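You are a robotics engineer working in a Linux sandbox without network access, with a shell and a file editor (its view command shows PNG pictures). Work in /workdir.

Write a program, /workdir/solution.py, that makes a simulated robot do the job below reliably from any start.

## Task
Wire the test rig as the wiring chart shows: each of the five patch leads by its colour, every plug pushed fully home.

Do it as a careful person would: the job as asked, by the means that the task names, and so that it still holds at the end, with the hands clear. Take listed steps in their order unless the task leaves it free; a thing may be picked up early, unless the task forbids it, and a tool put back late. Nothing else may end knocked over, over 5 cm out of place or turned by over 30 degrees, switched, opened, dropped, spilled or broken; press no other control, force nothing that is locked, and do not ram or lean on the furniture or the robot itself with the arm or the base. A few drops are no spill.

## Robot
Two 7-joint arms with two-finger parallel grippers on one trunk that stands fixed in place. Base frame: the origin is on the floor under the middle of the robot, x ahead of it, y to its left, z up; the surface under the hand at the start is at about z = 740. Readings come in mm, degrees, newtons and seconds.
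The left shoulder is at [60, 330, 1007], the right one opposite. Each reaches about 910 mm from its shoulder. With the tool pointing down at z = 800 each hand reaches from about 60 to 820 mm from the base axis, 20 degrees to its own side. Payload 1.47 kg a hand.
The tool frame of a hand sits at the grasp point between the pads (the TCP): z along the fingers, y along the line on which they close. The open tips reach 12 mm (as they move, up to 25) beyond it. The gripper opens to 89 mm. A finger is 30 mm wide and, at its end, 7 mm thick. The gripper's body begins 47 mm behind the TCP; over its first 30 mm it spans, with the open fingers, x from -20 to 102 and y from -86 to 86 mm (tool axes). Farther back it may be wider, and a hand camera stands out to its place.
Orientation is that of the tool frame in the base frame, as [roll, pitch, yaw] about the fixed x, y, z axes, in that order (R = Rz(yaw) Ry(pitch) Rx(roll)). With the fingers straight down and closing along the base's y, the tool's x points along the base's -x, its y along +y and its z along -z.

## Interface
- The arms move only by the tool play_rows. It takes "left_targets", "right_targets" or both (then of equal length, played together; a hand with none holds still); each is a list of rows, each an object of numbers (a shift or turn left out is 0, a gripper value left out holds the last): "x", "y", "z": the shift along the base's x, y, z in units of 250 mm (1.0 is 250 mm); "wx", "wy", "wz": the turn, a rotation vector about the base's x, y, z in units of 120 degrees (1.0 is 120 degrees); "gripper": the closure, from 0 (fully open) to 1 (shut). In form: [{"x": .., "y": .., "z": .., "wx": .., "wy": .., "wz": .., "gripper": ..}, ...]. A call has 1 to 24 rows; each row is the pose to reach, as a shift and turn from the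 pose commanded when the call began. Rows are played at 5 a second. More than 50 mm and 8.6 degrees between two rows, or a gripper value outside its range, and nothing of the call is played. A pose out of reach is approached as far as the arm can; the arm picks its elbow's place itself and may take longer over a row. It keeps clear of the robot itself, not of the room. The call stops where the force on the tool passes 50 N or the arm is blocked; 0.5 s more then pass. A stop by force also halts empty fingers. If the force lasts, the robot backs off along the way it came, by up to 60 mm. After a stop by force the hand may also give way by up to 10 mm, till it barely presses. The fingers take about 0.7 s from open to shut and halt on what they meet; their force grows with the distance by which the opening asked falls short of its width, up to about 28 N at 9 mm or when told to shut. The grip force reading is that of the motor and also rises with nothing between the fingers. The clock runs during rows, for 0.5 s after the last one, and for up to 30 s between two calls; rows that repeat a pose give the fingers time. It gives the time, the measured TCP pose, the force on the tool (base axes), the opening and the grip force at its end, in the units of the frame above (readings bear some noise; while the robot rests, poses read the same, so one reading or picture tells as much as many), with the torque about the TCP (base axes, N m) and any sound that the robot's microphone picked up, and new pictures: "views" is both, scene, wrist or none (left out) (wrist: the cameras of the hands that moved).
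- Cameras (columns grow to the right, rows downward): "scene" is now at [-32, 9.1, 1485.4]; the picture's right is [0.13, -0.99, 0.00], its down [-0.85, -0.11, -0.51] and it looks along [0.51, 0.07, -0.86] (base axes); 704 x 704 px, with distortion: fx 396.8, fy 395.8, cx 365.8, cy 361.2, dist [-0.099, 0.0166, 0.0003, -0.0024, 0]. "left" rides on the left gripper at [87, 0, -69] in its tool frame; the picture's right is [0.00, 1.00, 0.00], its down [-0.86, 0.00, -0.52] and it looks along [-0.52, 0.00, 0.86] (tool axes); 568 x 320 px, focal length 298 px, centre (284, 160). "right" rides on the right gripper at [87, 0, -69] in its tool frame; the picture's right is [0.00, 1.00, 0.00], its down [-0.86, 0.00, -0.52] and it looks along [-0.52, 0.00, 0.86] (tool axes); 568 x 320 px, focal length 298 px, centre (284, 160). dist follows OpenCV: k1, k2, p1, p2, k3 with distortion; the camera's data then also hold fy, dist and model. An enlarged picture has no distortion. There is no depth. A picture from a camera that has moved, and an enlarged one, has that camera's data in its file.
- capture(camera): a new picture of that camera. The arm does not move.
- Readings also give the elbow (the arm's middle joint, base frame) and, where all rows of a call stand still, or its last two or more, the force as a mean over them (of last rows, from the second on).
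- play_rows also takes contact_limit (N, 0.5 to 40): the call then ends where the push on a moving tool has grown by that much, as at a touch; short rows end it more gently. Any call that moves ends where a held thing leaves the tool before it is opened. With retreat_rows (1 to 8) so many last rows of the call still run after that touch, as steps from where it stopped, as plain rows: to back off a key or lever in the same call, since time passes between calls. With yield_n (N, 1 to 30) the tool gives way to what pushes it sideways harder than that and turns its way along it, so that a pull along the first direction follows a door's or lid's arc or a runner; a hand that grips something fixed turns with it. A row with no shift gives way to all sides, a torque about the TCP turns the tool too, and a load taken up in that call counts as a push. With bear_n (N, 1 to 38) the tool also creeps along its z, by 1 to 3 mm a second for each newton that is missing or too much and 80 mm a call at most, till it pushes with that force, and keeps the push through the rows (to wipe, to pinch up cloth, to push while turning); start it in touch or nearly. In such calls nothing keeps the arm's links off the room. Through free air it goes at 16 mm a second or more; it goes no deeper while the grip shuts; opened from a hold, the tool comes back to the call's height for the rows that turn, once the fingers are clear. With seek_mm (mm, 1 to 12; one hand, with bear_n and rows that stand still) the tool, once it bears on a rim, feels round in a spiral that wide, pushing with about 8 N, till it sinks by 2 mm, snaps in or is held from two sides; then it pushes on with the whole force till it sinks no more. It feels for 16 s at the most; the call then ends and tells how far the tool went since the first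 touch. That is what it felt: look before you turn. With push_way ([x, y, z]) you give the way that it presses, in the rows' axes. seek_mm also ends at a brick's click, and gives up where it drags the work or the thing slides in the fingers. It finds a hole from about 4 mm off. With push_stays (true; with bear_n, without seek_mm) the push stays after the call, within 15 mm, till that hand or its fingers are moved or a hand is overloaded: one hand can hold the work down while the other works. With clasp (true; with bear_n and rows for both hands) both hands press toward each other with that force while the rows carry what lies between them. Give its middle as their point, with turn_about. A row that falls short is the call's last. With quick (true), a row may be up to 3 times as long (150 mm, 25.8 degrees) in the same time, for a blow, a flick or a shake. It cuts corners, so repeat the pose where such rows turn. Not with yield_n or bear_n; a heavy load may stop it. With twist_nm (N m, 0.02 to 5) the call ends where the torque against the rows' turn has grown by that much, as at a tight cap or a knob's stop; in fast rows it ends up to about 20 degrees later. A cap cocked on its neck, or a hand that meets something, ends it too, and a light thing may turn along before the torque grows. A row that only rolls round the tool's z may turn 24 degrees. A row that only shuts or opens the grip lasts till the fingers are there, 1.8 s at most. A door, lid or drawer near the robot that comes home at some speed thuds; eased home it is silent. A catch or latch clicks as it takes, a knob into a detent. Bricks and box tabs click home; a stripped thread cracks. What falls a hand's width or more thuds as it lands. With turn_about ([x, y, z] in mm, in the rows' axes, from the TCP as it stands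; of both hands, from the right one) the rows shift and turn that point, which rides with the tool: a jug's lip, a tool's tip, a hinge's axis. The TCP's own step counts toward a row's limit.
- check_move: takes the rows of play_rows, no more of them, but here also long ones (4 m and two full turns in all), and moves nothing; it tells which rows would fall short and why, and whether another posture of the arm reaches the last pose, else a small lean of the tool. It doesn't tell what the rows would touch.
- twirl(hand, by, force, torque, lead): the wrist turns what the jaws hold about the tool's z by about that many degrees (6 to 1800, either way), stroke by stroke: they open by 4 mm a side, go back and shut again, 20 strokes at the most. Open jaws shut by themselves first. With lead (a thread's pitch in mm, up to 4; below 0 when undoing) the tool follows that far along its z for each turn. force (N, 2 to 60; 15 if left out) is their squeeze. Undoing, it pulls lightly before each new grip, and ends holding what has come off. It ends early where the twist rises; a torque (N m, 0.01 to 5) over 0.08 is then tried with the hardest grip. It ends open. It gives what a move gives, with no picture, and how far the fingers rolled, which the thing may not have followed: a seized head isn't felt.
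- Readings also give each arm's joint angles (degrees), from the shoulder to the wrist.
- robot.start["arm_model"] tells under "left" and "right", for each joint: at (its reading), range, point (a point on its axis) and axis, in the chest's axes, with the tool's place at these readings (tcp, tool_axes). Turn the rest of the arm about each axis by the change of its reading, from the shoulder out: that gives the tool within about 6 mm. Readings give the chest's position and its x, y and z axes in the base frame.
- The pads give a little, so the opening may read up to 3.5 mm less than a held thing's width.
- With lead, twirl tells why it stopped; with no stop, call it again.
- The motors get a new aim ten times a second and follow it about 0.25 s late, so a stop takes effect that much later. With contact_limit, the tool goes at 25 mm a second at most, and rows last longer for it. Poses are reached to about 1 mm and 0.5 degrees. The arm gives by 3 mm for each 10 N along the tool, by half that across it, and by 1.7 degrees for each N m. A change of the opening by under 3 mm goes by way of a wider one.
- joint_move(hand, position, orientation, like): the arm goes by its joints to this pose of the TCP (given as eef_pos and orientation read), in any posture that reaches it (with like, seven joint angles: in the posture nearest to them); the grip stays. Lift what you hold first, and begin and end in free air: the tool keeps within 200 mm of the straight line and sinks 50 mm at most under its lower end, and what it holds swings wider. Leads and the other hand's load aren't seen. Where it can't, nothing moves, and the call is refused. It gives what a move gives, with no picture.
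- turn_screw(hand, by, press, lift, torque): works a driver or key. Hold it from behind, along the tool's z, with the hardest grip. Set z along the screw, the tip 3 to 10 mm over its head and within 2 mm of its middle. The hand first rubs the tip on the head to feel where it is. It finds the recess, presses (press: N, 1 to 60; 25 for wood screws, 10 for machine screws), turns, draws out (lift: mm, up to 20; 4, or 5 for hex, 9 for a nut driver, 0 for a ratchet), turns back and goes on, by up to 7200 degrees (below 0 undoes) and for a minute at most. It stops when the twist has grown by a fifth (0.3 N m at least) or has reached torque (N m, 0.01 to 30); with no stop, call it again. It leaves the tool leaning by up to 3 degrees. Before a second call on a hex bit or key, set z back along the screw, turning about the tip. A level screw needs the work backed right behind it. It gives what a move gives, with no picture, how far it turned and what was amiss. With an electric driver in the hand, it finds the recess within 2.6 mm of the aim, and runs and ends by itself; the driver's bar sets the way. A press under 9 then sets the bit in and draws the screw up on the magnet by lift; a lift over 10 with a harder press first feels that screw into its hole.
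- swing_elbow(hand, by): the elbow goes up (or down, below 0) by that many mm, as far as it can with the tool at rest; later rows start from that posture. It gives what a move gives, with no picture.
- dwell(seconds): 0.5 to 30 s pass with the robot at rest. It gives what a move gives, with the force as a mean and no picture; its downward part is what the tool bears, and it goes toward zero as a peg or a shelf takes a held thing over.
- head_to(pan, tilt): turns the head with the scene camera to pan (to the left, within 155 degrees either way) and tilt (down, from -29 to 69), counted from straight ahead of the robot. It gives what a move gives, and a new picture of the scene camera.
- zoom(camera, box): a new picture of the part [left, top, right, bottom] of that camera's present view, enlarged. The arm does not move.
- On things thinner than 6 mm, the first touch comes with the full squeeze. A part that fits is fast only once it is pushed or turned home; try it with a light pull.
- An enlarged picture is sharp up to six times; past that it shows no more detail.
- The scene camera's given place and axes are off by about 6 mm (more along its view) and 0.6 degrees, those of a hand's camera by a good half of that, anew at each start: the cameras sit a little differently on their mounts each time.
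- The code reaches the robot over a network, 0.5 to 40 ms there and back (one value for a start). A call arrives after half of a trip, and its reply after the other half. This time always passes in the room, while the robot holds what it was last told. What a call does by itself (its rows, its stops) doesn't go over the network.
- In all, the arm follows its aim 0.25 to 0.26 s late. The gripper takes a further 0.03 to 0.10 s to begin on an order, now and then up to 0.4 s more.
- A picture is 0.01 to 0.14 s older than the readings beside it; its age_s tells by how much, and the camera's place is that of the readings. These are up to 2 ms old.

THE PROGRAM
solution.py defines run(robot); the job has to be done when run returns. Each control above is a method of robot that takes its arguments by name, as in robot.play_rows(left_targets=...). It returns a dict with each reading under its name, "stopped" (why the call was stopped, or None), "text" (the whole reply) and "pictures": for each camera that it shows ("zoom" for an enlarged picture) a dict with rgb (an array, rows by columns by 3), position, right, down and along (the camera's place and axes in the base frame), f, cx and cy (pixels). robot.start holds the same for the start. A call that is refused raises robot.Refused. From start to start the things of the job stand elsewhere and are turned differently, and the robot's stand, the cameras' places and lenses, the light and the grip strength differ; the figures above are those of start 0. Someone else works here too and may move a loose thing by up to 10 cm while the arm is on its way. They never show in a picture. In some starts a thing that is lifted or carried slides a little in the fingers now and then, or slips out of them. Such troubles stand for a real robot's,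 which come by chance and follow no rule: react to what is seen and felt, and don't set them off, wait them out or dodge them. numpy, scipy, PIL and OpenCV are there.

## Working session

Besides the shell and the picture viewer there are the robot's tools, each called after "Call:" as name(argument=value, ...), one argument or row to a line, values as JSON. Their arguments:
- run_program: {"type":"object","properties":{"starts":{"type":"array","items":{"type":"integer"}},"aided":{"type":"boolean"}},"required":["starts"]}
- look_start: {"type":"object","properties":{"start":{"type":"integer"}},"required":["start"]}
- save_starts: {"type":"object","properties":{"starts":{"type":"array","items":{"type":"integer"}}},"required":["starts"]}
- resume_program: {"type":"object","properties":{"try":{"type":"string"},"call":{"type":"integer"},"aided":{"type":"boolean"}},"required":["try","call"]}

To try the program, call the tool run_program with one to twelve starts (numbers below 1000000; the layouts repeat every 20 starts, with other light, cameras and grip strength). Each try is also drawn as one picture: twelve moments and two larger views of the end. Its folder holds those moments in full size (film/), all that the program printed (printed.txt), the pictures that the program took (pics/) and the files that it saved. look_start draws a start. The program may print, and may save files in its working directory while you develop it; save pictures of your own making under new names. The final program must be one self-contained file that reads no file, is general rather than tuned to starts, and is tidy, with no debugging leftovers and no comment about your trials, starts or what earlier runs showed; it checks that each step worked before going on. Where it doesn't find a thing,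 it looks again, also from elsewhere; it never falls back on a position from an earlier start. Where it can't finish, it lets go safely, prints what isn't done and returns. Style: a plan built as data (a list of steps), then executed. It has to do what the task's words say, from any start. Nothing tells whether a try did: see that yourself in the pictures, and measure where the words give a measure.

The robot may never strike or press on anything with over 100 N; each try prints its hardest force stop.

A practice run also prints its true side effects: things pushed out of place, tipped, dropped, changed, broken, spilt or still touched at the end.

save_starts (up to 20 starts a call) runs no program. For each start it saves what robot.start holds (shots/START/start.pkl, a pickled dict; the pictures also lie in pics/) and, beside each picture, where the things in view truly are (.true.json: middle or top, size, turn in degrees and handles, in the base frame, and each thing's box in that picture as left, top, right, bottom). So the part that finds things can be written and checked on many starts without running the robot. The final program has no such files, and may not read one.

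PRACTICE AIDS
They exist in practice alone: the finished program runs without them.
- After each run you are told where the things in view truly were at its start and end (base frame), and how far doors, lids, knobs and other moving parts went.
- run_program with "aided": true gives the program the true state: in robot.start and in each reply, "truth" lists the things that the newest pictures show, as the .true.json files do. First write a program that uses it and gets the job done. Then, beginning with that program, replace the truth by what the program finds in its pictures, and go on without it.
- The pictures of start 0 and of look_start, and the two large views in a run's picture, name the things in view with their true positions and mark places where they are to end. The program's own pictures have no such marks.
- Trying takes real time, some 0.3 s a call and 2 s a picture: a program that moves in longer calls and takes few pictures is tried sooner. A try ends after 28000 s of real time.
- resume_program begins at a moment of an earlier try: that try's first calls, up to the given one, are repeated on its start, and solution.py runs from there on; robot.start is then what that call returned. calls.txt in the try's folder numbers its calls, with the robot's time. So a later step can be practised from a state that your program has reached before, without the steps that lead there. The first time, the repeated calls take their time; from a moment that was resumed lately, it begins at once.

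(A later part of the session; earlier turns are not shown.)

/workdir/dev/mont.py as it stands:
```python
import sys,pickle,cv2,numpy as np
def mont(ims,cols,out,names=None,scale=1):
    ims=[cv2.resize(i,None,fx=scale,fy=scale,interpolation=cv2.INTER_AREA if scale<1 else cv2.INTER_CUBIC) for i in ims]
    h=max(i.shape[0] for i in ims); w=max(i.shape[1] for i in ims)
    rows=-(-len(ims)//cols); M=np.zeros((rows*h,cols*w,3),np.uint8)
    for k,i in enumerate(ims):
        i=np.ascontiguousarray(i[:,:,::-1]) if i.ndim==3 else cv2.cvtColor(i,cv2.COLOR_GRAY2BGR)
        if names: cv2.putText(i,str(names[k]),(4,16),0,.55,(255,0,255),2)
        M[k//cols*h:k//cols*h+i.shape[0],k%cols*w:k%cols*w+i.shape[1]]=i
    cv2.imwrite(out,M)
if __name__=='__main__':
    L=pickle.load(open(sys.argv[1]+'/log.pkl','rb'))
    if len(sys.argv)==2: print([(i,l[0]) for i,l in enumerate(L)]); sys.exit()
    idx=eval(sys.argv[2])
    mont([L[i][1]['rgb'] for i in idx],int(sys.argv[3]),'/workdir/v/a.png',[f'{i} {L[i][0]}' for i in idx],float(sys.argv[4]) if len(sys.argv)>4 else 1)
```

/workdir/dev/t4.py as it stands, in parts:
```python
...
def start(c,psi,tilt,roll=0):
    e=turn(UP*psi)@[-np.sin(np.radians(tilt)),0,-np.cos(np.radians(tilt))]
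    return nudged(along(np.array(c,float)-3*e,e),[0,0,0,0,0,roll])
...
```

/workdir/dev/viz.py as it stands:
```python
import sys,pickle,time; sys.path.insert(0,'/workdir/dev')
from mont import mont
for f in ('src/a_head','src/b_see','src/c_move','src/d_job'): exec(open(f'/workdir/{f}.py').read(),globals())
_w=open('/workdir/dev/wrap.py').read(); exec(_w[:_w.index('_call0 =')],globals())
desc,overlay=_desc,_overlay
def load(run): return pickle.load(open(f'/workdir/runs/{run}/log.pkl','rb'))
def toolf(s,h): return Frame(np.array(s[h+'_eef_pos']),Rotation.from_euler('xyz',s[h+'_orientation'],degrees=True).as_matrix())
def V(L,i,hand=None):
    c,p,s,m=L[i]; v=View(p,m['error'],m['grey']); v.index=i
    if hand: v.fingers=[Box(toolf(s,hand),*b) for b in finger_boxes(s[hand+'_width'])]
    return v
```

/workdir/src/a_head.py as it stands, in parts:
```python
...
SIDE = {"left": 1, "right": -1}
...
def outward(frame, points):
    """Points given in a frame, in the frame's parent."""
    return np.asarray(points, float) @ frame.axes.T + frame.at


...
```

```bash
cd /workdir; for r in 015_start37 015_start22; do grep -A2 "stereo #" runs/$r/printed.txt | grep -v "^--\|refit\|==\|cannot" | awk '/stereo/{s=$0; next} /found/{print substr(s,1,24), $0}' | grep -v "tilt 8[89]\|tilt 9" | cut -c1-140; echo; done; sed -n '/== connect (.yellow., .BRIDGE OUT A/,/after SUPPLY +/p' runs/015_start22/printed.txt | cut -c1-230; python3 dev/mont.py runs/015_start22 "[60,61,64,65,140,141,72,73,54]" 3 1
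```

```text
  stereo #20 yellow [298      found c[330.9, -140.8, 753.8] psi -41 tilt 62.7 roll 27 [0.96, 0.94] clutter 0.03
  stereo #32 red [301.0,      found c[329.7, 12.6, 760.9] psi 4 tilt 43.9 roll 31 [0.93, 0.9] clutter 0.016
  stereo #42 black [300.      found c[329.7, -74.7, 755.3] psi 29 tilt 57.4 roll 42 [0.95, 0.94] clutter 0.015
  stereo #47 blue [350.0      found c[347.6, -475.4, 751.4] psi -1 tilt 86.1 roll 16 [0.62, 0.81] clutter 0.015
  stereo #52 blue [299.0      found c[333.6, -126.6, 759.4] psi -16 tilt 54.6 roll -38 [0.92, 0.94] clutter 0.028
  stereo #62 green [300.      found c[304.8, -79.2, 753.0] psi 24 tilt 62.3 roll 30 [0.8, 0.86] clutter 0.019

  stereo #20 yellow [254      found c[303.5, 20.6, 751.7] psi -4 tilt 72.0 roll 43 [0.81, 0.78] clutter 0.021
  stereo #38 red [253.0,      found c[284.6, 218.8, 760.6] psi 9 tilt 43.7 roll 37 [0.93, 0.88] clutter 0.025
  stereo #44 red [267.0,      found c[267.0, 180.8, 747.4] psi 50 tilt 77.4 roll 0 [0.88, 0.93] clutter 0.021
  stereo #54 black [254.      found c[298.4, 158.3, 749.7] psi 11 tilt 79.2 roll 12 [0.89, 0.89] clutter 0.02
  stereo #72 black [440.      found c[434.3, 260.0, 821.6] psi -114 tilt 48.7 roll 41 [0.65, 0.5] clutter 0.079
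  stereo #90 black [440.      found c[476.3, 185.0, 728.1] psi -121 tilt 42.4 roll -39 [0.59, 0.61] clutter 0.068
  stereo #90 black [440.      found c[433.8, 261.1, 822.7] psi -130 tilt 36.2 roll 31 [0.64, 0.5] clutter 0.1
  stereo #101 blue [254.      found c[284.4, 60.6, 758.6] psi -10 tilt 53.5 roll -30 [0.94, 0.94] clutter 0.023
  stereo #106 green [307      found c[304.3, 385.4, 751.4] psi 2 tilt 86.4 roll 8 [0.77, 0.76] clutter 0.017
  stereo #111 green [253      found c[319.6, 71.7, 754.7] psi 68 tilt 64.0 roll -18 [0.88, 0.83] clutter 0.032
  stereo #134 black [440      found c[444.7, 264.5, 824.7] psi -170 tilt 29.2 roll 7 [0.55, 0.71] clutter 0.131
  stereo #134 black [440      found c[433.1, 262.0, 824.2] psi -136 tilt 32.6 roll 28 [0.6, 0.52] clutter 0.099
  stereo #140 black [239      found c[229.5, 155.8, 748.8] psi 14 tilt 78.7 roll -2 [0.9, 0.9] clutter 0.017
  stereo #140 black [239      found c[307.4, 128.8, 819.7] psi -141 tilt 45.5 roll 30 [0.67, 0.66] clutter 0.05

102.9 call 68 == connect ('yellow', 'BRIDGE OUT A') cpu 13
102.9 call 68 == park ('right',) cpu 13
  stereo #20 yellow [254.0, 37.0, 761.0] true [([303.0, 22.0, 751.0], -105.0, 78), ([406.0, -70.0, 807.0], -90.0, 1)]
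     found c[303.5, 20.6, 751.7] psi -4 tilt 72.0 roll 43 [0.81, 0.78] clutter 0.021
  refit #22 c[302.8, 21.2, 752.2] psi -3 tilt 72.8 roll -42 [0.93] true [([303.0, 22.0, 751.0], -105.0, 78)]
  closed right pose [314.0, 17.0, 778.0, -0.0, 10.0, 19.0] nominal [ 0.1  0.  26.3] held [ 1.3 -0.  26.3] w 18.0 true [([303.0, 22.0, 751.0], -105.0, 78)]
  grip #23 c[437.1, 50.0, 840.4] psi -7 tilt 8.0 roll -7 [0.44 0.61] true [([438.0, 51.0, 840.0], -145.0, 6)] held [ 0.5 -0.8 25.7] slant 28.2 anchors [[-0.6, -0.7, -0.0], [-0.2, -0.3, 0.0]]
   settled 3 [0.1 0.6 0.5]
    138.2 r n9 [413.1, 50.6, 838.0, 0.6, -0.9, -61.9] F [-1.0, 0.5, 1.0] w 18.0 26.7 q [66, 18, -3, 132, -97, 52, -35] el 1271 stopped in row 7 (right hand): touch
   probe True [-0.6  0.6 -1.1]
  grip #25 c[436.4, 48.8, 843.2] psi 8 tilt 1.4 roll 7 [0.36 0.66] true [([438.0, 50.0, 842.0], -145.0, 1)] held [ 0.4 -1.1 25.6] slant 26.7 anchors [[-1.4, -1.0, 0.0], [-0.2, -0.3, 0.0]]
   settled 4 [ 1.1 -0.5  0.1]
    147.3 r n9 [415.9, 50.4, 838.5, 0.5, -1.1, -63.4] F [0.2, -0.1, 0.6] w 18.0 27.2 q [66, 18, -2, 132, -98, 54, -34] el 1271 stopped in row 7 (right hand): touch
   probe True [ 2.4 -0.   0.2]
  grip #27 c[435.9, 48.9, 841.8] psi -11 tilt 0.7 roll -11 [0.39 0.57] true [([437.0, 50.0, 841.0], -146.0, 2)] held [ 0.3 -0.8 25.3] slant 26.4 anchors [[-1.8, -0.5, 0.0], [-0.3, -0.2, 0.0]]
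   settled 2 [0.3 0.2 0.2]
    155.1 r n9 [414.5, 50.5, 838.4, 1.1, -1.1, -63.8] F [0.0, -0.1, 1.0] w 18.0 26.7 q [66, 18, -2, 133, -99, 54, -33] el 1267 stopped in row 7 (right hand): touch
   probe True [-0.6  0.8  0.4]
  grip #29 c[436.6, 49.4, 841.4] psi 9 tilt 0.2 roll 7 [0.47 0.61] true [([438.0, 50.0, 840.0], -146.0, 1)] held [ 0.5 -0.4 25.1] slant 26.2 anchors [[0.0, 0.0, 0.0], [-0.2, -0.2, 0.0]]
   settled 2 [0.3 0.2 0.3]
   probe False [ 1.  -0.1 -7. ]
    165.0 r n8 [414.0, 50.7, 821.5, 0.5, -1.4, -64.9] F [-2.21, -4.26, 14.23] w 17.7 26.2 q [66, 22, -1, 132, -100, 56, -30] el 1260 heard: snap
  after BRIDGE OUT A [436.3  49.3 795.6] [([437.0, 50.0, 807.0], -150.0, 1), ([406.0, -70.0, 807.0], -90.0, 0)]
168.5 call 122 == connect ('red', 'SUPPLY +') cpu 22
  stereo #31 red [300.0, 498.0, 752.0] true [([295.0, 538.0, 751.0], -87.0, 90), ([297.0, 498.0, 751.0], -87.0, 90)]
     found c[297.7, 497.0, 752.0] psi 3 tilt 91.6 roll -2 [0.86, 0.87] clutter 0.011
     found c[296.0, 536.9, 751.8] psi 3 tilt 92.8 roll 2 [0.85, 0.84] clutter 0.074
  refit #33 c[298.0, 497.6, 751.9] psi 2 tilt 91.8 roll -3 [0.95] true [([297.0, 498.0, 751.0], -87.0, 90)]
  closed left pose [319.0, 499.0, 771.0, 2.0, -0.0, 62.0] nominal [-8.2  0.  25.3] held [-9.4 -0.  25.9] w 13.3 true [([297.0, 498.0, 752.0], -87.0, 90)]
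  grip #34 c[397.3, 264.6, 861.0] psi -94 tilt 0.3 roll 7 [0.89 0.84] true [([397.0, 265.0, 860.0], -89.0, 1)] held [-9.7 -0.8 26.4] slant 60.0 anchors [[0.8, 0.1, 0.0], [0.0, 0.0, 0.0]]
   settled 2 [-0.3 -0.3  0.1]
    213.4 l n9 [378.6, 264.8, 864.5, 0.7, -0.3, -30.5] F [0.3, -0.6, 1.1] w 12.8 26.8 q [77, -93, -72, 172, -101, 85, -110] el 1006 stopped in row 7 (left hand): touch
   probe True [ 1.3 -0.8  0.1]
  grip #36 c[398.8, 265.3, 860.6] psi -45 tilt 0.9 roll -43 [0.92 0.87] true [([398.0, 266.0, 860.0], -90.0, 0)] held [-9.6 -0.8 26.5] slant 60.1 anchors [[0.7, 0.0, 0.0], [0.0, 0.0, 0.0]]
   settled 3 [-0.5  0.3 -0.8]
    221.1 l n9 [377.5, 265.2, 859.9, 1.2, 0.3, -29.8] F [-1.0, 2.1, 1.5] w 12.8 27.1 q [78, -92, -72, 172, -101, 85, -108] el 1015 stopped in row 8 (left hand): touch
   probe True [-0.4  0.4 -4.9]
    223.2 l n8 [377.5, 265.2, 848.4, 1.2, -0.2, -30.8] F [-4.6, 3.46, 12.14] w 13.1 26.9 q [76, -91, -76, 173, -106, 82, -108] el 1015 heard: snap
  after SUPPLY + [399.4 264.8 815.6] [([284.0, 220.0, 761.0], 139.0, 44), ([399.0, 266.0, 827.0], -89.0, 0)]
```

View /workdir/v/a.png

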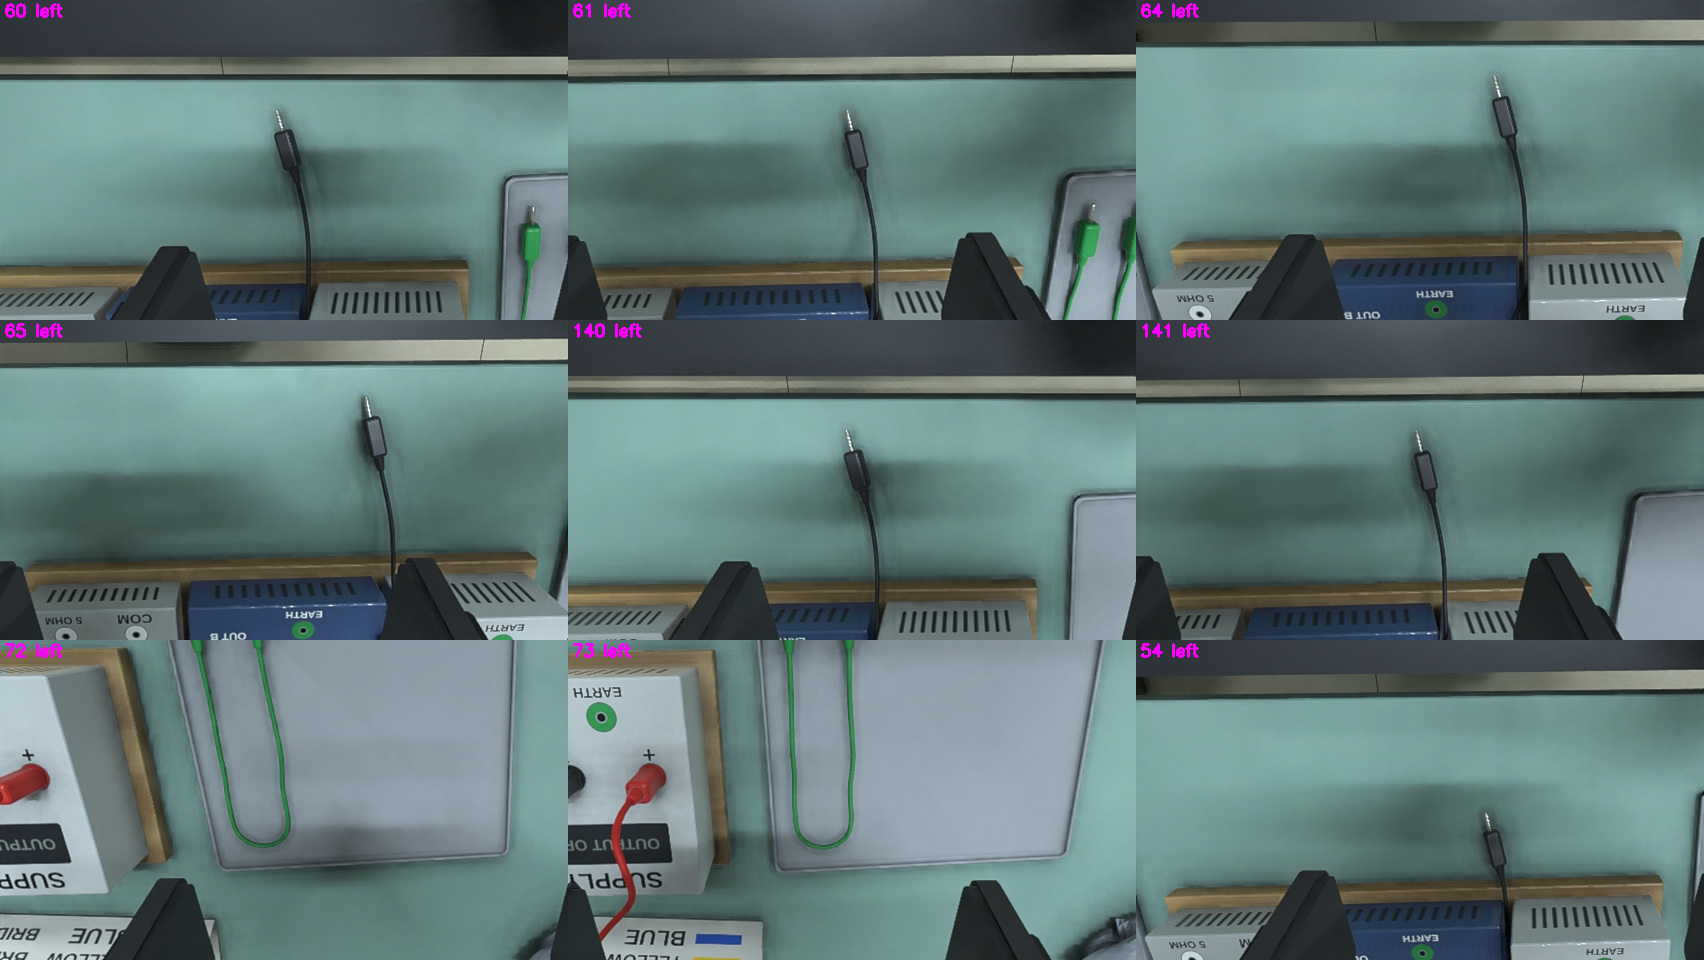

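```bash
cd /workdir; python3 - <<'E'
import sys; sys.path.insert(0,'dev')
from viz import *
np.set_printoptions(suppress=True,precision=3)
for s in (0,2,9):
    S=pickle.load(open(f'shots/{s}/start.pkl','rb')); print([ (k,S[k]) for k in S if 'chest' in k])
M=S['arm_model']['left']
print(M.keys() if isinstance(M,dict) else M)
for k,v in M.items():
    if k=='joints':
        for j in v: print(j)
    else: print(k,v)
D=[]
for run in ('015_start22','014_start14'):
  for c,p,s,m in load(run):
    for h in SIDE: D.append((toolf(s,h),SIDE[h],s[h+'_joint angles'][3]))
for L in (230,260,280,295,310,330):
    d=np.array([np.linalg.norm(outward(f,[0,0,-L])-[60,330*sd,1007]) for f,sd,q in D]); q=np.array([x[2] for x in D]); k=q>130
    c=np.polyfit(q[k],d[k],2); print(L,np.std(np.polyval(c,q[k])-d[k]).round(1),np.polyval(c,[150,160,165,170,175,181]).round())
E
```

```text
[('chest position', [0.0, -0.1, 1007.1]), ('chest axes', [[1.0, -0.0004, 0.0], [0.0004, 1.0, 0.0], [0.0, 0.0, 1.0]])]
[('chest position', [-0.0, 0.0, 1007.0]), ('chest axes', [[1.0, -0.0004, 0.0], [0.0004, 1.0, 0.0], [0.0, 0.0, 1.0]])]
[('chest position', [0.1, -0.2, 1007.0]), ('chest axes', [[1.0, -0.0004, 0.0], [0.0004, 1.0, 0.0], [0.0, 0.0, 1.0]])]
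dict_keys(['at', 'range', 'point', 'axis', 'slides', 'tcp', 'tool_axes'])
at [82.85, -36.45, -50.53, 127.4, -27.89, 79.1, -135.77]
range [[-175.0, 175.0], [-116.0, 118.0], [-175.0, 175.0], [-3.0, 181.0], [-175.0, 175.0], [-95.0, 178.0], [-175.0, 175.0]]
point [[60.0, 330.0, 0.0], [60.0, 330.0, 0.0], [38.3, 502.7, 235.7], [81.9, 481.1, 255.5], [357.5, 263.6, 258.2], [357.5, 263.6, 258.2], [412.1, 210.6, 161.2]]
axis [[0.0, 0.0, -1.0], [0.9922, 0.1245, 0.0], [0.074, -0.5895, -0.8044], [0.5534, 0.6953, -0.4587], [-0.704, 0.6847, 0.1886], [0.6974, 0.7167, 0.0008], [-0.0009, -0.0002, 1.0]]
slides [False, False, False, False, False, False, False]
tcp [412.2, 210.6, 11.4]
tool_axes [[-1.0, -0.0002, -0.0009], [-0.0002, 1.0, 0.0002], [0.0009, 0.0002, -1.0]]
230 13.1 [334. 290. 268. 246. 223. 196.]
260 10.7 [349. 299. 272. 244. 215. 178.]
280 11.7 [360. 306. 276. 245. 212. 169.]
295 13.5 [368. 312. 280. 247. 211. 164.]
310 15.8 [377. 319. 285. 249. 211. 161.]
330 19.2 [390. 328. 293. 254. 212. 158.]
```

```bash
cd /workdir; wc -l src/*.py; cat src/a_head.py; cat src/b_see.py
```

```text
  186 src/a_head.py
  332 src/b_see.py
  200 src/c_move.py
  472 src/d_job.py
 1190 total
"""Wire the test rig as its chart shows.

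The head camera finds the rig and reads the chart.  Each plug is measured with a hand camera,
taken with a leaning grip so that it can be turned pin down, aimed by sight and pushed till it
snaps home.  While the first plug of a lead is carried, the second one hangs from it and is laid
on the free table in front of the rig, where it is picked up next.

Units are mm, degrees and newtons.  A hand's pose is [x, y, z, yaw, roll, lean]: at zero angles the
fingers point down with the camera toward the robot, and a positive lean tips the wrist away from
the camera's side.
"""
from collections import namedtuple
from contextlib import suppress
from functools import lru_cache
from itertools import islice, product

import cv2
import numpy as np
from scipy.ndimage import maximum_filter
from scipy.optimize import least_squares
from scipy.signal import fftconvolve
from scipy.spatial.transform import Rotation

# The rig in its own frame: from the middle of its foot, x to its back, y to the supply's end.
SOCKETS = {
    "SUPPLY +": (-12, 172, 75), "SUPPLY -": (-12, 124, 75), "SUPPLY EARTH": (-48, 148, 75),
    "BRIDGE DC +": (22, 48, 55), "BRIDGE DC -": (-13, 48, 55), "BRIDGE EARTH": (-48, 12, 55),
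    "BRIDGE OUT A": (22, -44, 55), "BRIDGE OUT B": (-30, -44, 55),
    "LOAD 20 OHM": (-10, -112, 55), "LOAD 10 OHM": (-10, -164, 55),
    "LOAD COM": (-48, -112, 55), "LOAD 5 OHM": (-48, -164, 55),
}
SOCKET_POINTS = np.array(list(SOCKETS.values()), float)
RING_RADIUS = 7.9
RIG_BOXES = [
    ((-80, -205, 0), (80, 205, 15)),    # board
    ((-70, 88, 0), (70, 208, 75)),      # supply
    ((-70, -73, 0), (70, 77, 55)),      # bridge
    ((-70, -193, 0), (70, -83, 55)),    # load
    ((35, -186, 0), (68, -90, 87)),     # resistor
]
GREY_SPOTS = np.array([(x, -138, 55) for x in (-55, -45, -35, -15, -5)]
                      + [(x, y, 55) for x in (-15, 0, 15) for y in (-92, -184)], float)
TABLE_Z = 740.0

# The chart in its own frame: from the middle of its foot, x to its back.  Its diagram repeats
# the rig's sockets at nearly full size.
CHART_LEAN, CHART_HALF_WIDTH, CHART_HEIGHT = 28.0, 213.0, 306.0
CHART_UP = np.array([np.sin(np.radians(CHART_LEAN)), 0, np.cos(np.radians(CHART_LEAN))])
CHART_DOTS = (np.outer(0.99 * SOCKET_POINTS[:, 0] + 188, CHART_UP)
              + np.outer(0.98 * SOCKET_POINTS[:, 1], [0, 1, 0]))

# A plug in its own frame: from the middle of its body, z along the pin.
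FRONT, PIN = 15.0, 16.0                 # z of the body's front face, and the pin's length
BODY = np.array([6.2, 6.2, 14.6])       # half sizes of the body's outline
ROUNDING = 2.5
BOOT = ((-16.5, 3.9), (-23.5, 2.8))     # z and radius at two places of the cone behind the body

# The gripper in the tool frame, with a margin.  The fingers' y counts from the pad's face.
PAD_CORNER = np.array([-15.3, 0.0, 25.0])
FINGER_BOXES = [
    ((-15.3, 0, -17), (15.3, 7, 25)),
    ((-9.5, 7, -20), (9.5, 13.5, 17.5)),
    ((-14, 0, -47), (14, 22, -17)),
]
HAND_BOXES = [
    ((-18, -69, -65), (18, 69, -36)),       # knuckles
    ((-29, -57, -90), (29, 57, -44)),       # body
    ((-41, -57, -150), (41, 57, -90)),
    ((72, -19, -100), (108, 19, -62)),      # camera
    ((35, -15, -128), (80, 15, -82)),
    ((-55, -55, -295), (55, 55, -150)),     # wrist
]
HAND_BOUNDS = ((-45, -90, -300), (110, 90, 30))

# For each lead colour but black: weights on log R, G, B, and the level that each sum has to pass.
HUES = {
    "red": [((1, -1, 0), 0.70)],
    "green": [((-0.5, 1, -0.5), 0.40), ((-1, 1, 0), 0.25)],
    "yellow": [((0, 1, -1), 1.00), ((1, -1, 0), -0.15)],
    "blue": [((-0.25, -0.75, 1), 0.62)],
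}
BLACK_LEVEL = 0.85
COLOURS = [*HUES, "black"]
PALEST = {"red": 0.6, "green": 0.7, "yellow": 0.6, "blue": 0.75, "black": 0.9}     # share of it at a plug's edge

TRAVEL_Z = 990.0        # a hand at this height passes over the wired rig
STAND_OFF = 50.0        # from a plug, for the last look before it is taken
HOVER = PIN + 18.0      # of a plug's front face over its socket, for aiming

# For the left hand, mirrored for the right: a point of the rig, the distance, and yaw, roll, lean.
CALIBRATION_VIEWS = [((-15, 110, 60), 270, (70, 0, 25)), ((-15, 70, 60), 250, (0, 0, 12)),
                     ((-15, 10, 55), 210, (0, 0, -25))]
LEANING_SLANTS = (60, 52, 68, 45, 36)     # grips with which a plug can be put in
UPRIGHT_SLANTS = (15, 30, 0)            # grips that only serve to move it
AIMS = [(0, 0), (0, 0), (1.5, 0), (-1.5, 0), (0, 1.5), (0, -1.5)]       # from the middle of a socket
EASY_POSTURE = [40, -40, -35, 135, -25, 90, -150]

SIDE = {"left": 1, "right": -1}
UP = np.array([0.0, 0.0, 1.0])
DOWN = np.diag([-1.0, 1.0, -1.0])

Frame = namedtuple("Frame", "at axes")
Box = namedtuple("Box", "frame low high")


class Trouble(Exception):
    """A step did not work; it may be tried again."""


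# ---------------------------------------------------------------- geometry

def unit(v):
    return v / np.linalg.norm(v, axis=-1, keepdims=True)


def turn(vector):
    return Rotation.from_rotvec(np.asarray(vector, float), degrees=True).as_matrix()


def standing(x, y, z, yaw):
    return Frame(np.array([x, y, z], float), turn(UP * yaw))


def heading(frame):
    return np.degrees(np.arctan2(frame.axes[1, 0], frame.axes[0, 0]))


def outward(frame, points):
    """Points given in a frame, in the frame's parent."""
    return np.asarray(points, float) @ frame.axes.T + frame.at


def inward(frame, points):
    return (np.asarray(points, float) - frame.at) @ frame.axes


def within(frame, other):
    """Another frame, as seen from a frame."""
    return Frame(inward(frame, other.at), frame.axes.T @ other.axes)


def attached(frame, local):
    return Frame(outward(frame, local.at), frame.axes @ local.axes)


def nudged(frame, change):
    """A frame shifted along and turned about its own axes."""
    return attached(frame, Frame(np.asarray(change[:3], float), turn(change[3:])))


def carrier(frame, local):
    """The frame from which a frame is seen as local."""
    axes = frame.axes @ local.axes.T
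    return Frame(frame.at - axes @ local.at, axes)


def along(at, axis):
    """A frame with its z along an axis and its x as far up as it can be."""
    level = unit(np.cross(axis, UP - [1e-3, 0, 0]))
    return Frame(at, np.stack([np.cross(level, axis), level, axis], 1))


def angle_between(a, b):
    return np.degrees(np.arccos(np.clip(a @ b, -1, 1)))


def pin_tip(plug):
    return outward(plug, [0, 0, FRONT + PIN])


def closest_point(rays):
    """The point nearest to rays (origin, direction), and by how much it misses them."""
    across = [np.eye(3) - np.outer(d, d) for _, d in rays]
    point = np.linalg.solve(sum(across), sum(a @ o for a, (o, _) in zip(across, rays)))
    return point, max(np.linalg.norm(a @ (point - o)) for a, (o, _) in zip(across, rays))


def crossings(box, eye, points):
    """Where the lines from an eye through points enter a box (1 is at the point), or infinity."""
    start = inward(box.frame, eye)
    ways = inward(box.frame, points) - start + 1e-9
    ends = np.stack([(box.low - start) / ways, (box.high - start) / ways])
    enter, leave = ends.min(axis=0).max(axis=-1), ends.max(axis=0).min(axis=-1)
    return np.where((enter < leave) & (leave > 0), enter, np.inf)


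# ---------------------------------------------------------------- pictures

def camera_frame(picture):
    axes = np.stack([picture["right"], picture["down"], picture["along"]], 1)
    return Frame(np.array(picture["position"], float), Rotation.from_matrix(axes).as_matrix())


def sample(image, u, v):
    return cv2.remap(image, u.astype(np.float32), v.astype(np.float32), cv2.INTER_LINEAR,
                     borderMode=cv2.BORDER_REPLICATE)


class View:
    """A picture without distortion, scaled so that the load's grey panel reads 1."""

    def __init__(self, picture, mount_error, grey):
        self.given = camera_frame(picture)
        self.camera, self.f = nudged(self.given, mount_error), picture["f"]
        self.fingers, self.blind = [], []       # boxes that hide a plug; boxes against which it is not told
        self.centre = np.array([picture["cx"], picture["cy"]]) - 0.5
        self.image = cv2.GaussianBlur(picture["rgb"].astype(np.float32), (0, 0), 0.7) / np.float32(grey)

    def pixels(self, points, camera=None):
        p = inward(camera or self.camera, points)
        return self.centre + self.f * p[..., :2] / np.maximum(p[..., 2:], 1.0)

    def scale(self, points):
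        """Pixels to a mm at these points."""
        return self.f / np.maximum(inward(self.camera, points)[..., 2], 1.0)

    def shows(self, pixels, margin=0.0):
        size = np.array(self.image.shape[1::-1]) - 1
        return np.all((pixels >= margin) & (pixels <= size - margin), axis=-1)

    def ray(self, pixel):
        return self.camera.at, unit(self.camera.axes @ np.append((pixel - self.centre) / self.f, 1))

    def colours(self, pixels):
        return sample(self.image, np.atleast_2d(pixels[..., 0]), np.atleast_2d(pixels[..., 1]))


def colour_level(rgb, colour, strictness=1.0):
    """How far pixels lie beyond the level from which they count as of a lead colour."""
    if colour == "black":
        return -np.log(rgb.max(axis=-1) + 0.05) - strictness * BLACK_LEVEL
    logs = np.log(rgb + 0.05)
    return np.min([logs @ np.float32(weights) - strictness * level for weights, level in HUES[colour]], axis=0)


def likeness(level):
    return np.clip(0.5 + level / 0.2, 0, 1)


def peak_offset(before, at, after):
    return np.clip(0.5 * (after - before) / np.maximum(2 * at - before - after, 1e-9), -0.5, 0.5)


# ---------------------------------------------------------------- the rig and the chart

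def ring_map(view, plane, half_size, step, radius, width):
    """On a plane's grid: how well a circle's edge lies round each point, from 0 to 1."""
    a, b = np.meshgrid(*(np.arange(-h, h + step / 2, step) for h in half_size), indexing="ij")
    pixels = view.pixels(outward(plane, np.stack([a, b, 0 * a], -1)))
    flat = cv2.GaussianBlur(np.sqrt(view.colours(pixels)), (0, 0), max(0.3 / step, 0.5))
    slope = (cv2.Sobel(flat, cv2.CV_32F, 0, 1) + 1j * cv2.Sobel(flat, cv2.CV_32F, 1, 0)) / (8 * step)
    edges = (slope ** 2).sum(axis=2) * view.shows(pixels)
    edges /= np.abs(edges) + 0.04 ** 2
    n = int((radius + 3 * width) / step)
    a, b = np.mgrid[-n:n + 1, -n:n + 1] * step
    ring = np.exp(-0.5 * ((np.hypot(a, b) - radius) / width) ** 2)
    return fftconvolve(edges, ring / ring.sum() * np.exp(-2j * np.arctan2(b, a)), "same").real


def ring_centre(view, guess, reach):
    """The middle of the socket ring near a point, at that point's height, or None."""
    step, half = 0.25, reach + RING_RADIUS + 2
    if not view.shows(view.pixels(guess), RING_RADIUS * view.scale(guess)):
        return None
    score = ring_map(view, Frame(guess, np.eye(3)), (half, half), step, RING_RADIUS, 0.5)
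    rim = int((RING_RADIUS + 2) / step)
    inner = score[rim:-rim, rim:-rim]
    i, j = np.add(np.unravel_index(inner.argmax(), inner.shape), rim)
    if score[i, j] < 0.45:
        return None
    cell = [i + peak_offset(*score[i - 1:i + 2, j]), j + peak_offset(*score[i, j - 1:j + 2])]
    return guess + np.append(np.array(cell) * step - half, 0)


def match_rings(view, pattern, guess, reach, plane, half_size):
    """The standing frame within reach (x, y, yaw) of a guess at which a pattern of rings fits
    best, and how well it fits."""
    score = ring_map(view, plane, half_size, 1.0, RING_RADIUS + 0.3, 1.0).astype(np.float32)
    eye = inward(plane, view.camera.at)
    best = np.array([*guess.at[:2], heading(guess)])
    for spans, steps, slack in ((reach, (5, 5, 1.5), 9), ((8, 8, 2), (1, 1, 0.5), 3)):
        blurred = cv2.GaussianBlur(maximum_filter(score, slack), (0, 0), 1.0)
        xs, ys, yaws = (c + np.arange(-s, s + d / 2, d) for c, s, d in zip(best, spans, steps))
        places = np.array(list(product(xs, ys, [guess.at[2]])))
        fits = []
        for yaw in yaws:
            p = inward(plane, places[:, None] + pattern @ turn(UP * yaw).T)
            p = eye + (p - eye) * (eye[2] / (eye[2] - p[..., 2:]))
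            fits.append(sample(blurred, p[..., 1] + half_size[1], p[..., 0] + half_size[0]).mean(axis=1))
        k, i = np.unravel_index(np.argmax(fits), (len(yaws), len(places)))
        best = np.array([*places[i, :2], yaws[k]])
    return standing(best[0], best[1], guess.at[2], best[2]), float(fits[k][i])


def match_rig(view, guess, reach):
    plane = Frame(guess.at + 55 * UP, np.eye(3))
    return match_rings(view, SOCKET_POINTS, guess, reach, plane, (reach[0] + 150, reach[1] + 220))


def match_chart(view, guess, reach):
    axes = guess.axes @ np.stack([CHART_UP, [0, 1, 0], np.cross(CHART_UP, [0, 1, 0])], 1)
    plane = Frame(outward(guess, 188 * CHART_UP), axes)
    return match_rings(view, CHART_DOTS, guess, reach, plane, (reach[0] + 120, reach[1] + 240))


def read_wiring(view, chart):
    """For each lead colour, the sockets whose dots in the chart's diagram have that colour."""
    spot = np.array([a * CHART_UP + [0, b, 0] for a, b in product((-2, -1, 0, 1, 2), repeat=2)])
    wiring = {colour: [] for colour in COLOURS}
    for name, dot in zip(SOCKETS, CHART_DOTS):
        dot_pixels = view.pixels(outward(chart, dot + spot))
        rgb = np.median(view.colours(dot_pixels)[0], axis=0)
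        levels = {colour: colour_level(rgb, colour, 0.55) for colour in COLOURS}
        colour = max(levels, key=levels.get)
        if levels[colour] > 0:
            wiring[colour].append(name)
    return wiring


def sight_rings(view, rig):
    """The numbers of the sockets whose rings a view shows near their places, and their pixels."""
    centres = [ring_centre(view, point, 5) for point in outward(rig, SOCKET_POINTS)]
    numbers = [k for k, centre in enumerate(centres) if centre is not None]
    return numbers, view.pixels(np.reshape([centres[k] for k in numbers], (-1, 3)))


def adjust(rig, sightings):
    """The rig's frame and each camera's error on its mount that best explain the sightings:
    (camera, view, socket numbers, their pixels)."""
    cameras = sorted({sighting[0] for sighting in sightings})

    def split(x):
        return standing(*x[:4]), dict(zip(cameras, x[4:].reshape(-1, 6)))

    def misfit(x):
        frame, errors = split(x)
        parts = [[(x[2] - TABLE_Z) / 2.0]]
        for camera, error in errors.items():
            parts.append(error / np.repeat((6, 0.6) if camera == "scene" else (3.5, 0.35), 3))
        for camera, view, numbers, pixels in sightings:
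            points = outward(frame, SOCKET_POINTS[numbers])
            miss = (view.pixels(points, nudged(view.given, errors[camera])) - pixels) / view.scale(points)[:, None]
            parts.append(miss.ravel() / (0.4 if camera == "scene" else 0.2))
        return np.concatenate(parts)

    start = np.concatenate([rig.at, [heading(rig)], np.zeros(6 * len(cameras))])
    rough = least_squares(misfit, start)
    return split(least_squares(misfit, rough.x, loss="soft_l1").x)


# ---------------------------------------------------------------- plugs

def plug_spots(view, colour, scale):
    """Places in a picture that look like a plug's body: (score, pixel, direction of the pin)."""
    zoom = 0.5 / scale
    like = likeness(colour_level(view.image, colour, (1 + PALEST[colour]) / 2))
    like = cv2.resize(like, None, fx=zoom, fy=zoom, interpolation=cv2.INTER_AREA)
    v, u = np.mgrid[-28:29:2, -28:29:2]
    angles = np.radians(np.arange(0, 360, 15))
    responses = []
    for angle in angles:
        along = u * np.cos(angle) + v * np.sin(angle)
        side = np.abs(v * np.cos(angle) - u * np.sin(angle))
        parts = ((0.85, (side <= 4.5) & (np.abs(along) <= 12)),
                 (0.15, (side <= 1.5) & (along >= -24) & (along <= -16)),
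                 (-0.5, (side >= 10) & (side <= 13) & (np.abs(along) <= 18)),
                 (-0.3, (side <= 6) & (along >= 21) & (along <= 26)),
                 (-0.25, (side >= 6) & (side <= 11) & (along >= -25) & (along <= -20)))
        kernel = sum(weight * mask / mask.sum() for weight, mask in parts)
        responses.append(cv2.filter2D(like, -1, kernel.astype(np.float32), borderType=cv2.BORDER_REPLICATE))
    best, which = np.max(responses, axis=0), np.argmax(responses, axis=0)
    spots = []
    for v, u in np.argwhere((best == maximum_filter(best, 7)) & (best > 0.42)):
        pixel, angle = (np.array([u, v]) + 0.5) / zoom - 0.5, angles[which[v, u]]
        spots.append((float(best[v, u]), pixel, np.array([np.cos(angle), np.sin(angle)])))
    kept = []
    for spot in sorted(spots, key=lambda s: -s[0]):
        if all(np.linalg.norm(spot[1] - other[1]) > 12 * scale for other in kept):
            kept.append(spot)
    return kept


def outline(view, plug, colour):
    """Points on the outline of a plug where a view can show it, and their outward normals."""
    eye = inward(plug, view.camera.at)
    sight = along(eye, unit(-eye))

    def flat(points):
        p = inward(sight, points)
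        return (p[..., :2] / p[..., 2:] * np.linalg.norm(eye)).astype(np.float32)

    core = np.array(list(product((-1, 1), repeat=3))) * (BODY - ROUNDING)
    hull = core[cv2.convexHull(flat(core), returnPoints=False)[:, 0]]
    points, normals = [], []
    for a, b in zip(hull, np.roll(hull, -1, axis=0)):
        normal = unit(np.cross(b - a, a - eye))
        normal *= np.sign(normal @ a)
        count = int(np.linalg.norm(flat(b) - flat(a)) / (2.0 if a[2] != b[2] else 0.8))
        for share in (np.arange(count) + 0.5) / max(count, 1):
            points.append(a + share * (b - a) + ROUNDING * normal)
            normals.append(normal)
    across = unit(np.cross(UP, eye) + 1e-9)
    clear = [p[2] > 0 or abs(p @ across) > BOOT[0][1] + 0.6 for p in points]
    for (z, radius), normal in product(np.linspace(*BOOT, 5), (across, -across)):
        points.append(z * UP + radius * normal)
        normals.append(normal)
        clear.append(cv2.pointPolygonTest(flat(hull), flat(points[-1]).tolist(), True) < -ROUNDING - 0.8)
    points, normals = outward(plug, points)[clear], (normals @ plug.axes.T)[clear]
    seen = view.shows(view.pixels(points), 4)
    for boxes, depth in ((view.fingers, 1e6 if colour == "black" else 1), (view.blind, 1e6)):
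        for box in boxes:
            seen &= crossings(box, view.camera.at, points - normals) > depth
    return points[seen], normals[seen]


def find_edges(view, plug, colour, reach):
    """Along the outline's normals: how many mm farther out the colour ends, and how surely."""
    points, normals = outline(view, plug, colour)
    if not len(points):
        return points, normals, np.zeros(0), np.zeros(0)
    step, pad = 0.2, 5
    offsets = np.arange(-round(reach / step) - pad, round(reach / step) + pad + 1) * step
    lines = points[:, None] + normals[:, None] * offsets[:, None]
    beside = 0.4 * np.cross(normals, unit(points - view.camera.at))[:, None]
    rgb = sum(view.colours(view.pixels(lines + k * beside)) for k in (-1, 0, 1)) / 3
    level = colour_level(rgb, colour, PALEST[colour])
    inside, outside = level[:, :-2 * pad], level[:, 2 * pad:]
    sure = likeness(inside) * np.clip((inside - outside - 0.05) / 0.2, 0, 1)
    root = np.sqrt(rgb)
    slope = np.linalg.norm(root[:, pad + 1:1 - pad] - root[:, pad - 1:-1 - pad], axis=2)
    offsets = offsets[pad:-pad]
    score = slope * sure * (1 - 0.7 * likeness(outside)) * np.exp(-0.7 * (offsets / reach) ** 2)
    best = np.clip(np.argmax(score, axis=1), 1, len(offsets) - 2)
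    rows = np.arange(len(points))
    found = offsets[best] + step * peak_offset(*(slope[rows, best + k] for k in (-1, 0, 1)))
    return points, normals, found, sure[rows, best] * np.clip(slope[rows, best] / 0.03, 0, 1)


def outline_share(view, plug, colour):
    """The share of a plug's outline that lies on edges of its colour."""
    _, _, found, sure = find_edges(view, plug, colour, 1.5)
    return float(np.sum(sure * np.exp(-(found / 0.7) ** 2)) / max(len(found), 12))


def fit_plug(views, plug, colour, prior=None, slack=(30, 30, 30, 60, 60, 30), reaches=(5, 3, 2, 1.2, 1)):
    """Move a plug's frame till its outline lies on the colour's edges in all views.  Slack says how
    far it may be from the prior, along and about the prior's axes.  Also gives each view's share
    of the outline that fits."""
    prior = prior or plug
    for reach in reaches:
        edges = [find_edges(view, plug, colour, reach) for view in views]
        points, normals, found, sure = map(np.concatenate, zip(*edges))
        levers = np.radians(np.cross(points - plug.at, normals))
        slopes = np.vstack([np.hstack([normals @ prior.axes, levers @ prior.axes]), np.eye(6)])
        local = within(prior, plug)
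        turned = np.degrees(np.cross(UP, local.axes[:, 2])) + heading(local) * UP
        wanted = np.concatenate([found, -local.at, -turned])
        change = np.zeros(6)
        for _ in range(5):
            left = (wanted - slopes @ change)[:-6]
            weight = np.append(np.sqrt(sure / (1 + (left / (0.25 * reach)) ** 2)) / 0.6, 1 / np.array(slack))
            change = np.linalg.lstsq(slopes * weight[:, None], wanted * weight, rcond=None)[0]
        plug = attached(prior, Frame(local.at + change[:3], turn(change[3:]) @ local.axes))
    return plug, np.array([outline_share(view, plug, colour) for view in views])


def stereo_plugs(views, colour, near):
    """The plugs of a colour that two views show round a point."""
    spots = [plug_spots(view, colour, view.scale(near))[:5] for view in views]
    plugs = []
    for (_, pixel, way), (_, other_pixel, _) in product(*spots):
        rays = [views[0].ray(pixel), views[1].ray(other_pixel)]
        middle, miss = closest_point(rays)
        if miss > 5 or not TABLE_Z - 15 < middle[2] < TABLE_Z + 160:
            continue
        sight = rays[0][1]
        flat = unit(views[0].ray(pixel + way)[1] - sight)
        fits = []
        for sign, dip, roll in product((1, -1), np.radians([-30, 0, 30, 60]), (-20, 20)):
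            start = along(middle, unit(sign * flat * np.cos(dip) + sight * np.sin(dip)))
            fits.append(fit_plug(views, nudged(start, [0, 0, 0, 0, 0, roll]), colour, reaches=(6, 4, 3, 2)))
        plug, shares = fit_plug(views, max(fits, key=lambda fit: fit[1].sum())[0], colour, reaches=(2, 1.2, 1))
        whole = all(view.shows(view.pixels(plug.at), FRONT * view.scale(plug.at)) for view in views)
        if whole and shares.min() > 0.3 and shares.mean() > 0.5:
            plugs.append((shares.mean(), plug))
    kept = []
    for _, plug in sorted(plugs, key=lambda p: -p[0]):
        if all(np.linalg.norm(plug.at - other.at) > 11 for other in kept):
            kept.append(plug)
    return kept


def standing_plug(views, colour, socket):
    """The plug of a colour that stands in the socket at a point, or None."""
    home = Frame(socket + FRONT * UP, DOWN)
    for view in views:
        view.blind = [Box(Frame(socket, np.eye(3)), (-9, -9, 0), (9, 9, 7))]
    fits = [fit_plug(views, nudged(home, [0, 0, -rise, 0, 0, roll]), colour, home, (0.5, 0.5, 10, 1, 1, 60), (3, 2, 1))
            for rise, roll in product((0, 5, 10), (-22, 22))]
    plug, shares = max(fits, key=lambda fit: fit[1].sum())
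    return plug if shares.sum() > 0.9 else None


def held_plug(views, colour, prior, width):
    """The plug between the pads, where it may have slid and turned.  A wide grip is on its edges."""
    fits = []
    for slide, tilt, roll in product((0, -7, 7), (0, -20, 20), (0,) if width < 14.5 else (-35, 35)):
        start = nudged(nudged(prior, [0, 0, slide, 0, tilt, 0]), [0, 0, 0, 0, 0, roll])
        fits.append(fit_plug(views, start, colour, prior, (8, 1, 8, 2, 25, 3 + abs(roll))))
    return max(fits, key=lambda fit: fit[1].sum())


def clutter(view, plug):
    """How much contrast a view shows beside a plug, where the fingers come down."""
    strips = [[(-BODY[0], side * y, z) for y in range(14, 23)] for side, z in product((1, -1), range(-15, 15, 3))]
    rgb = view.colours(view.pixels(outward(along(plug.at, plug.axes[:, 2]), strips)))
    return np.abs(np.diff(rgb, axis=1)).mean()
```

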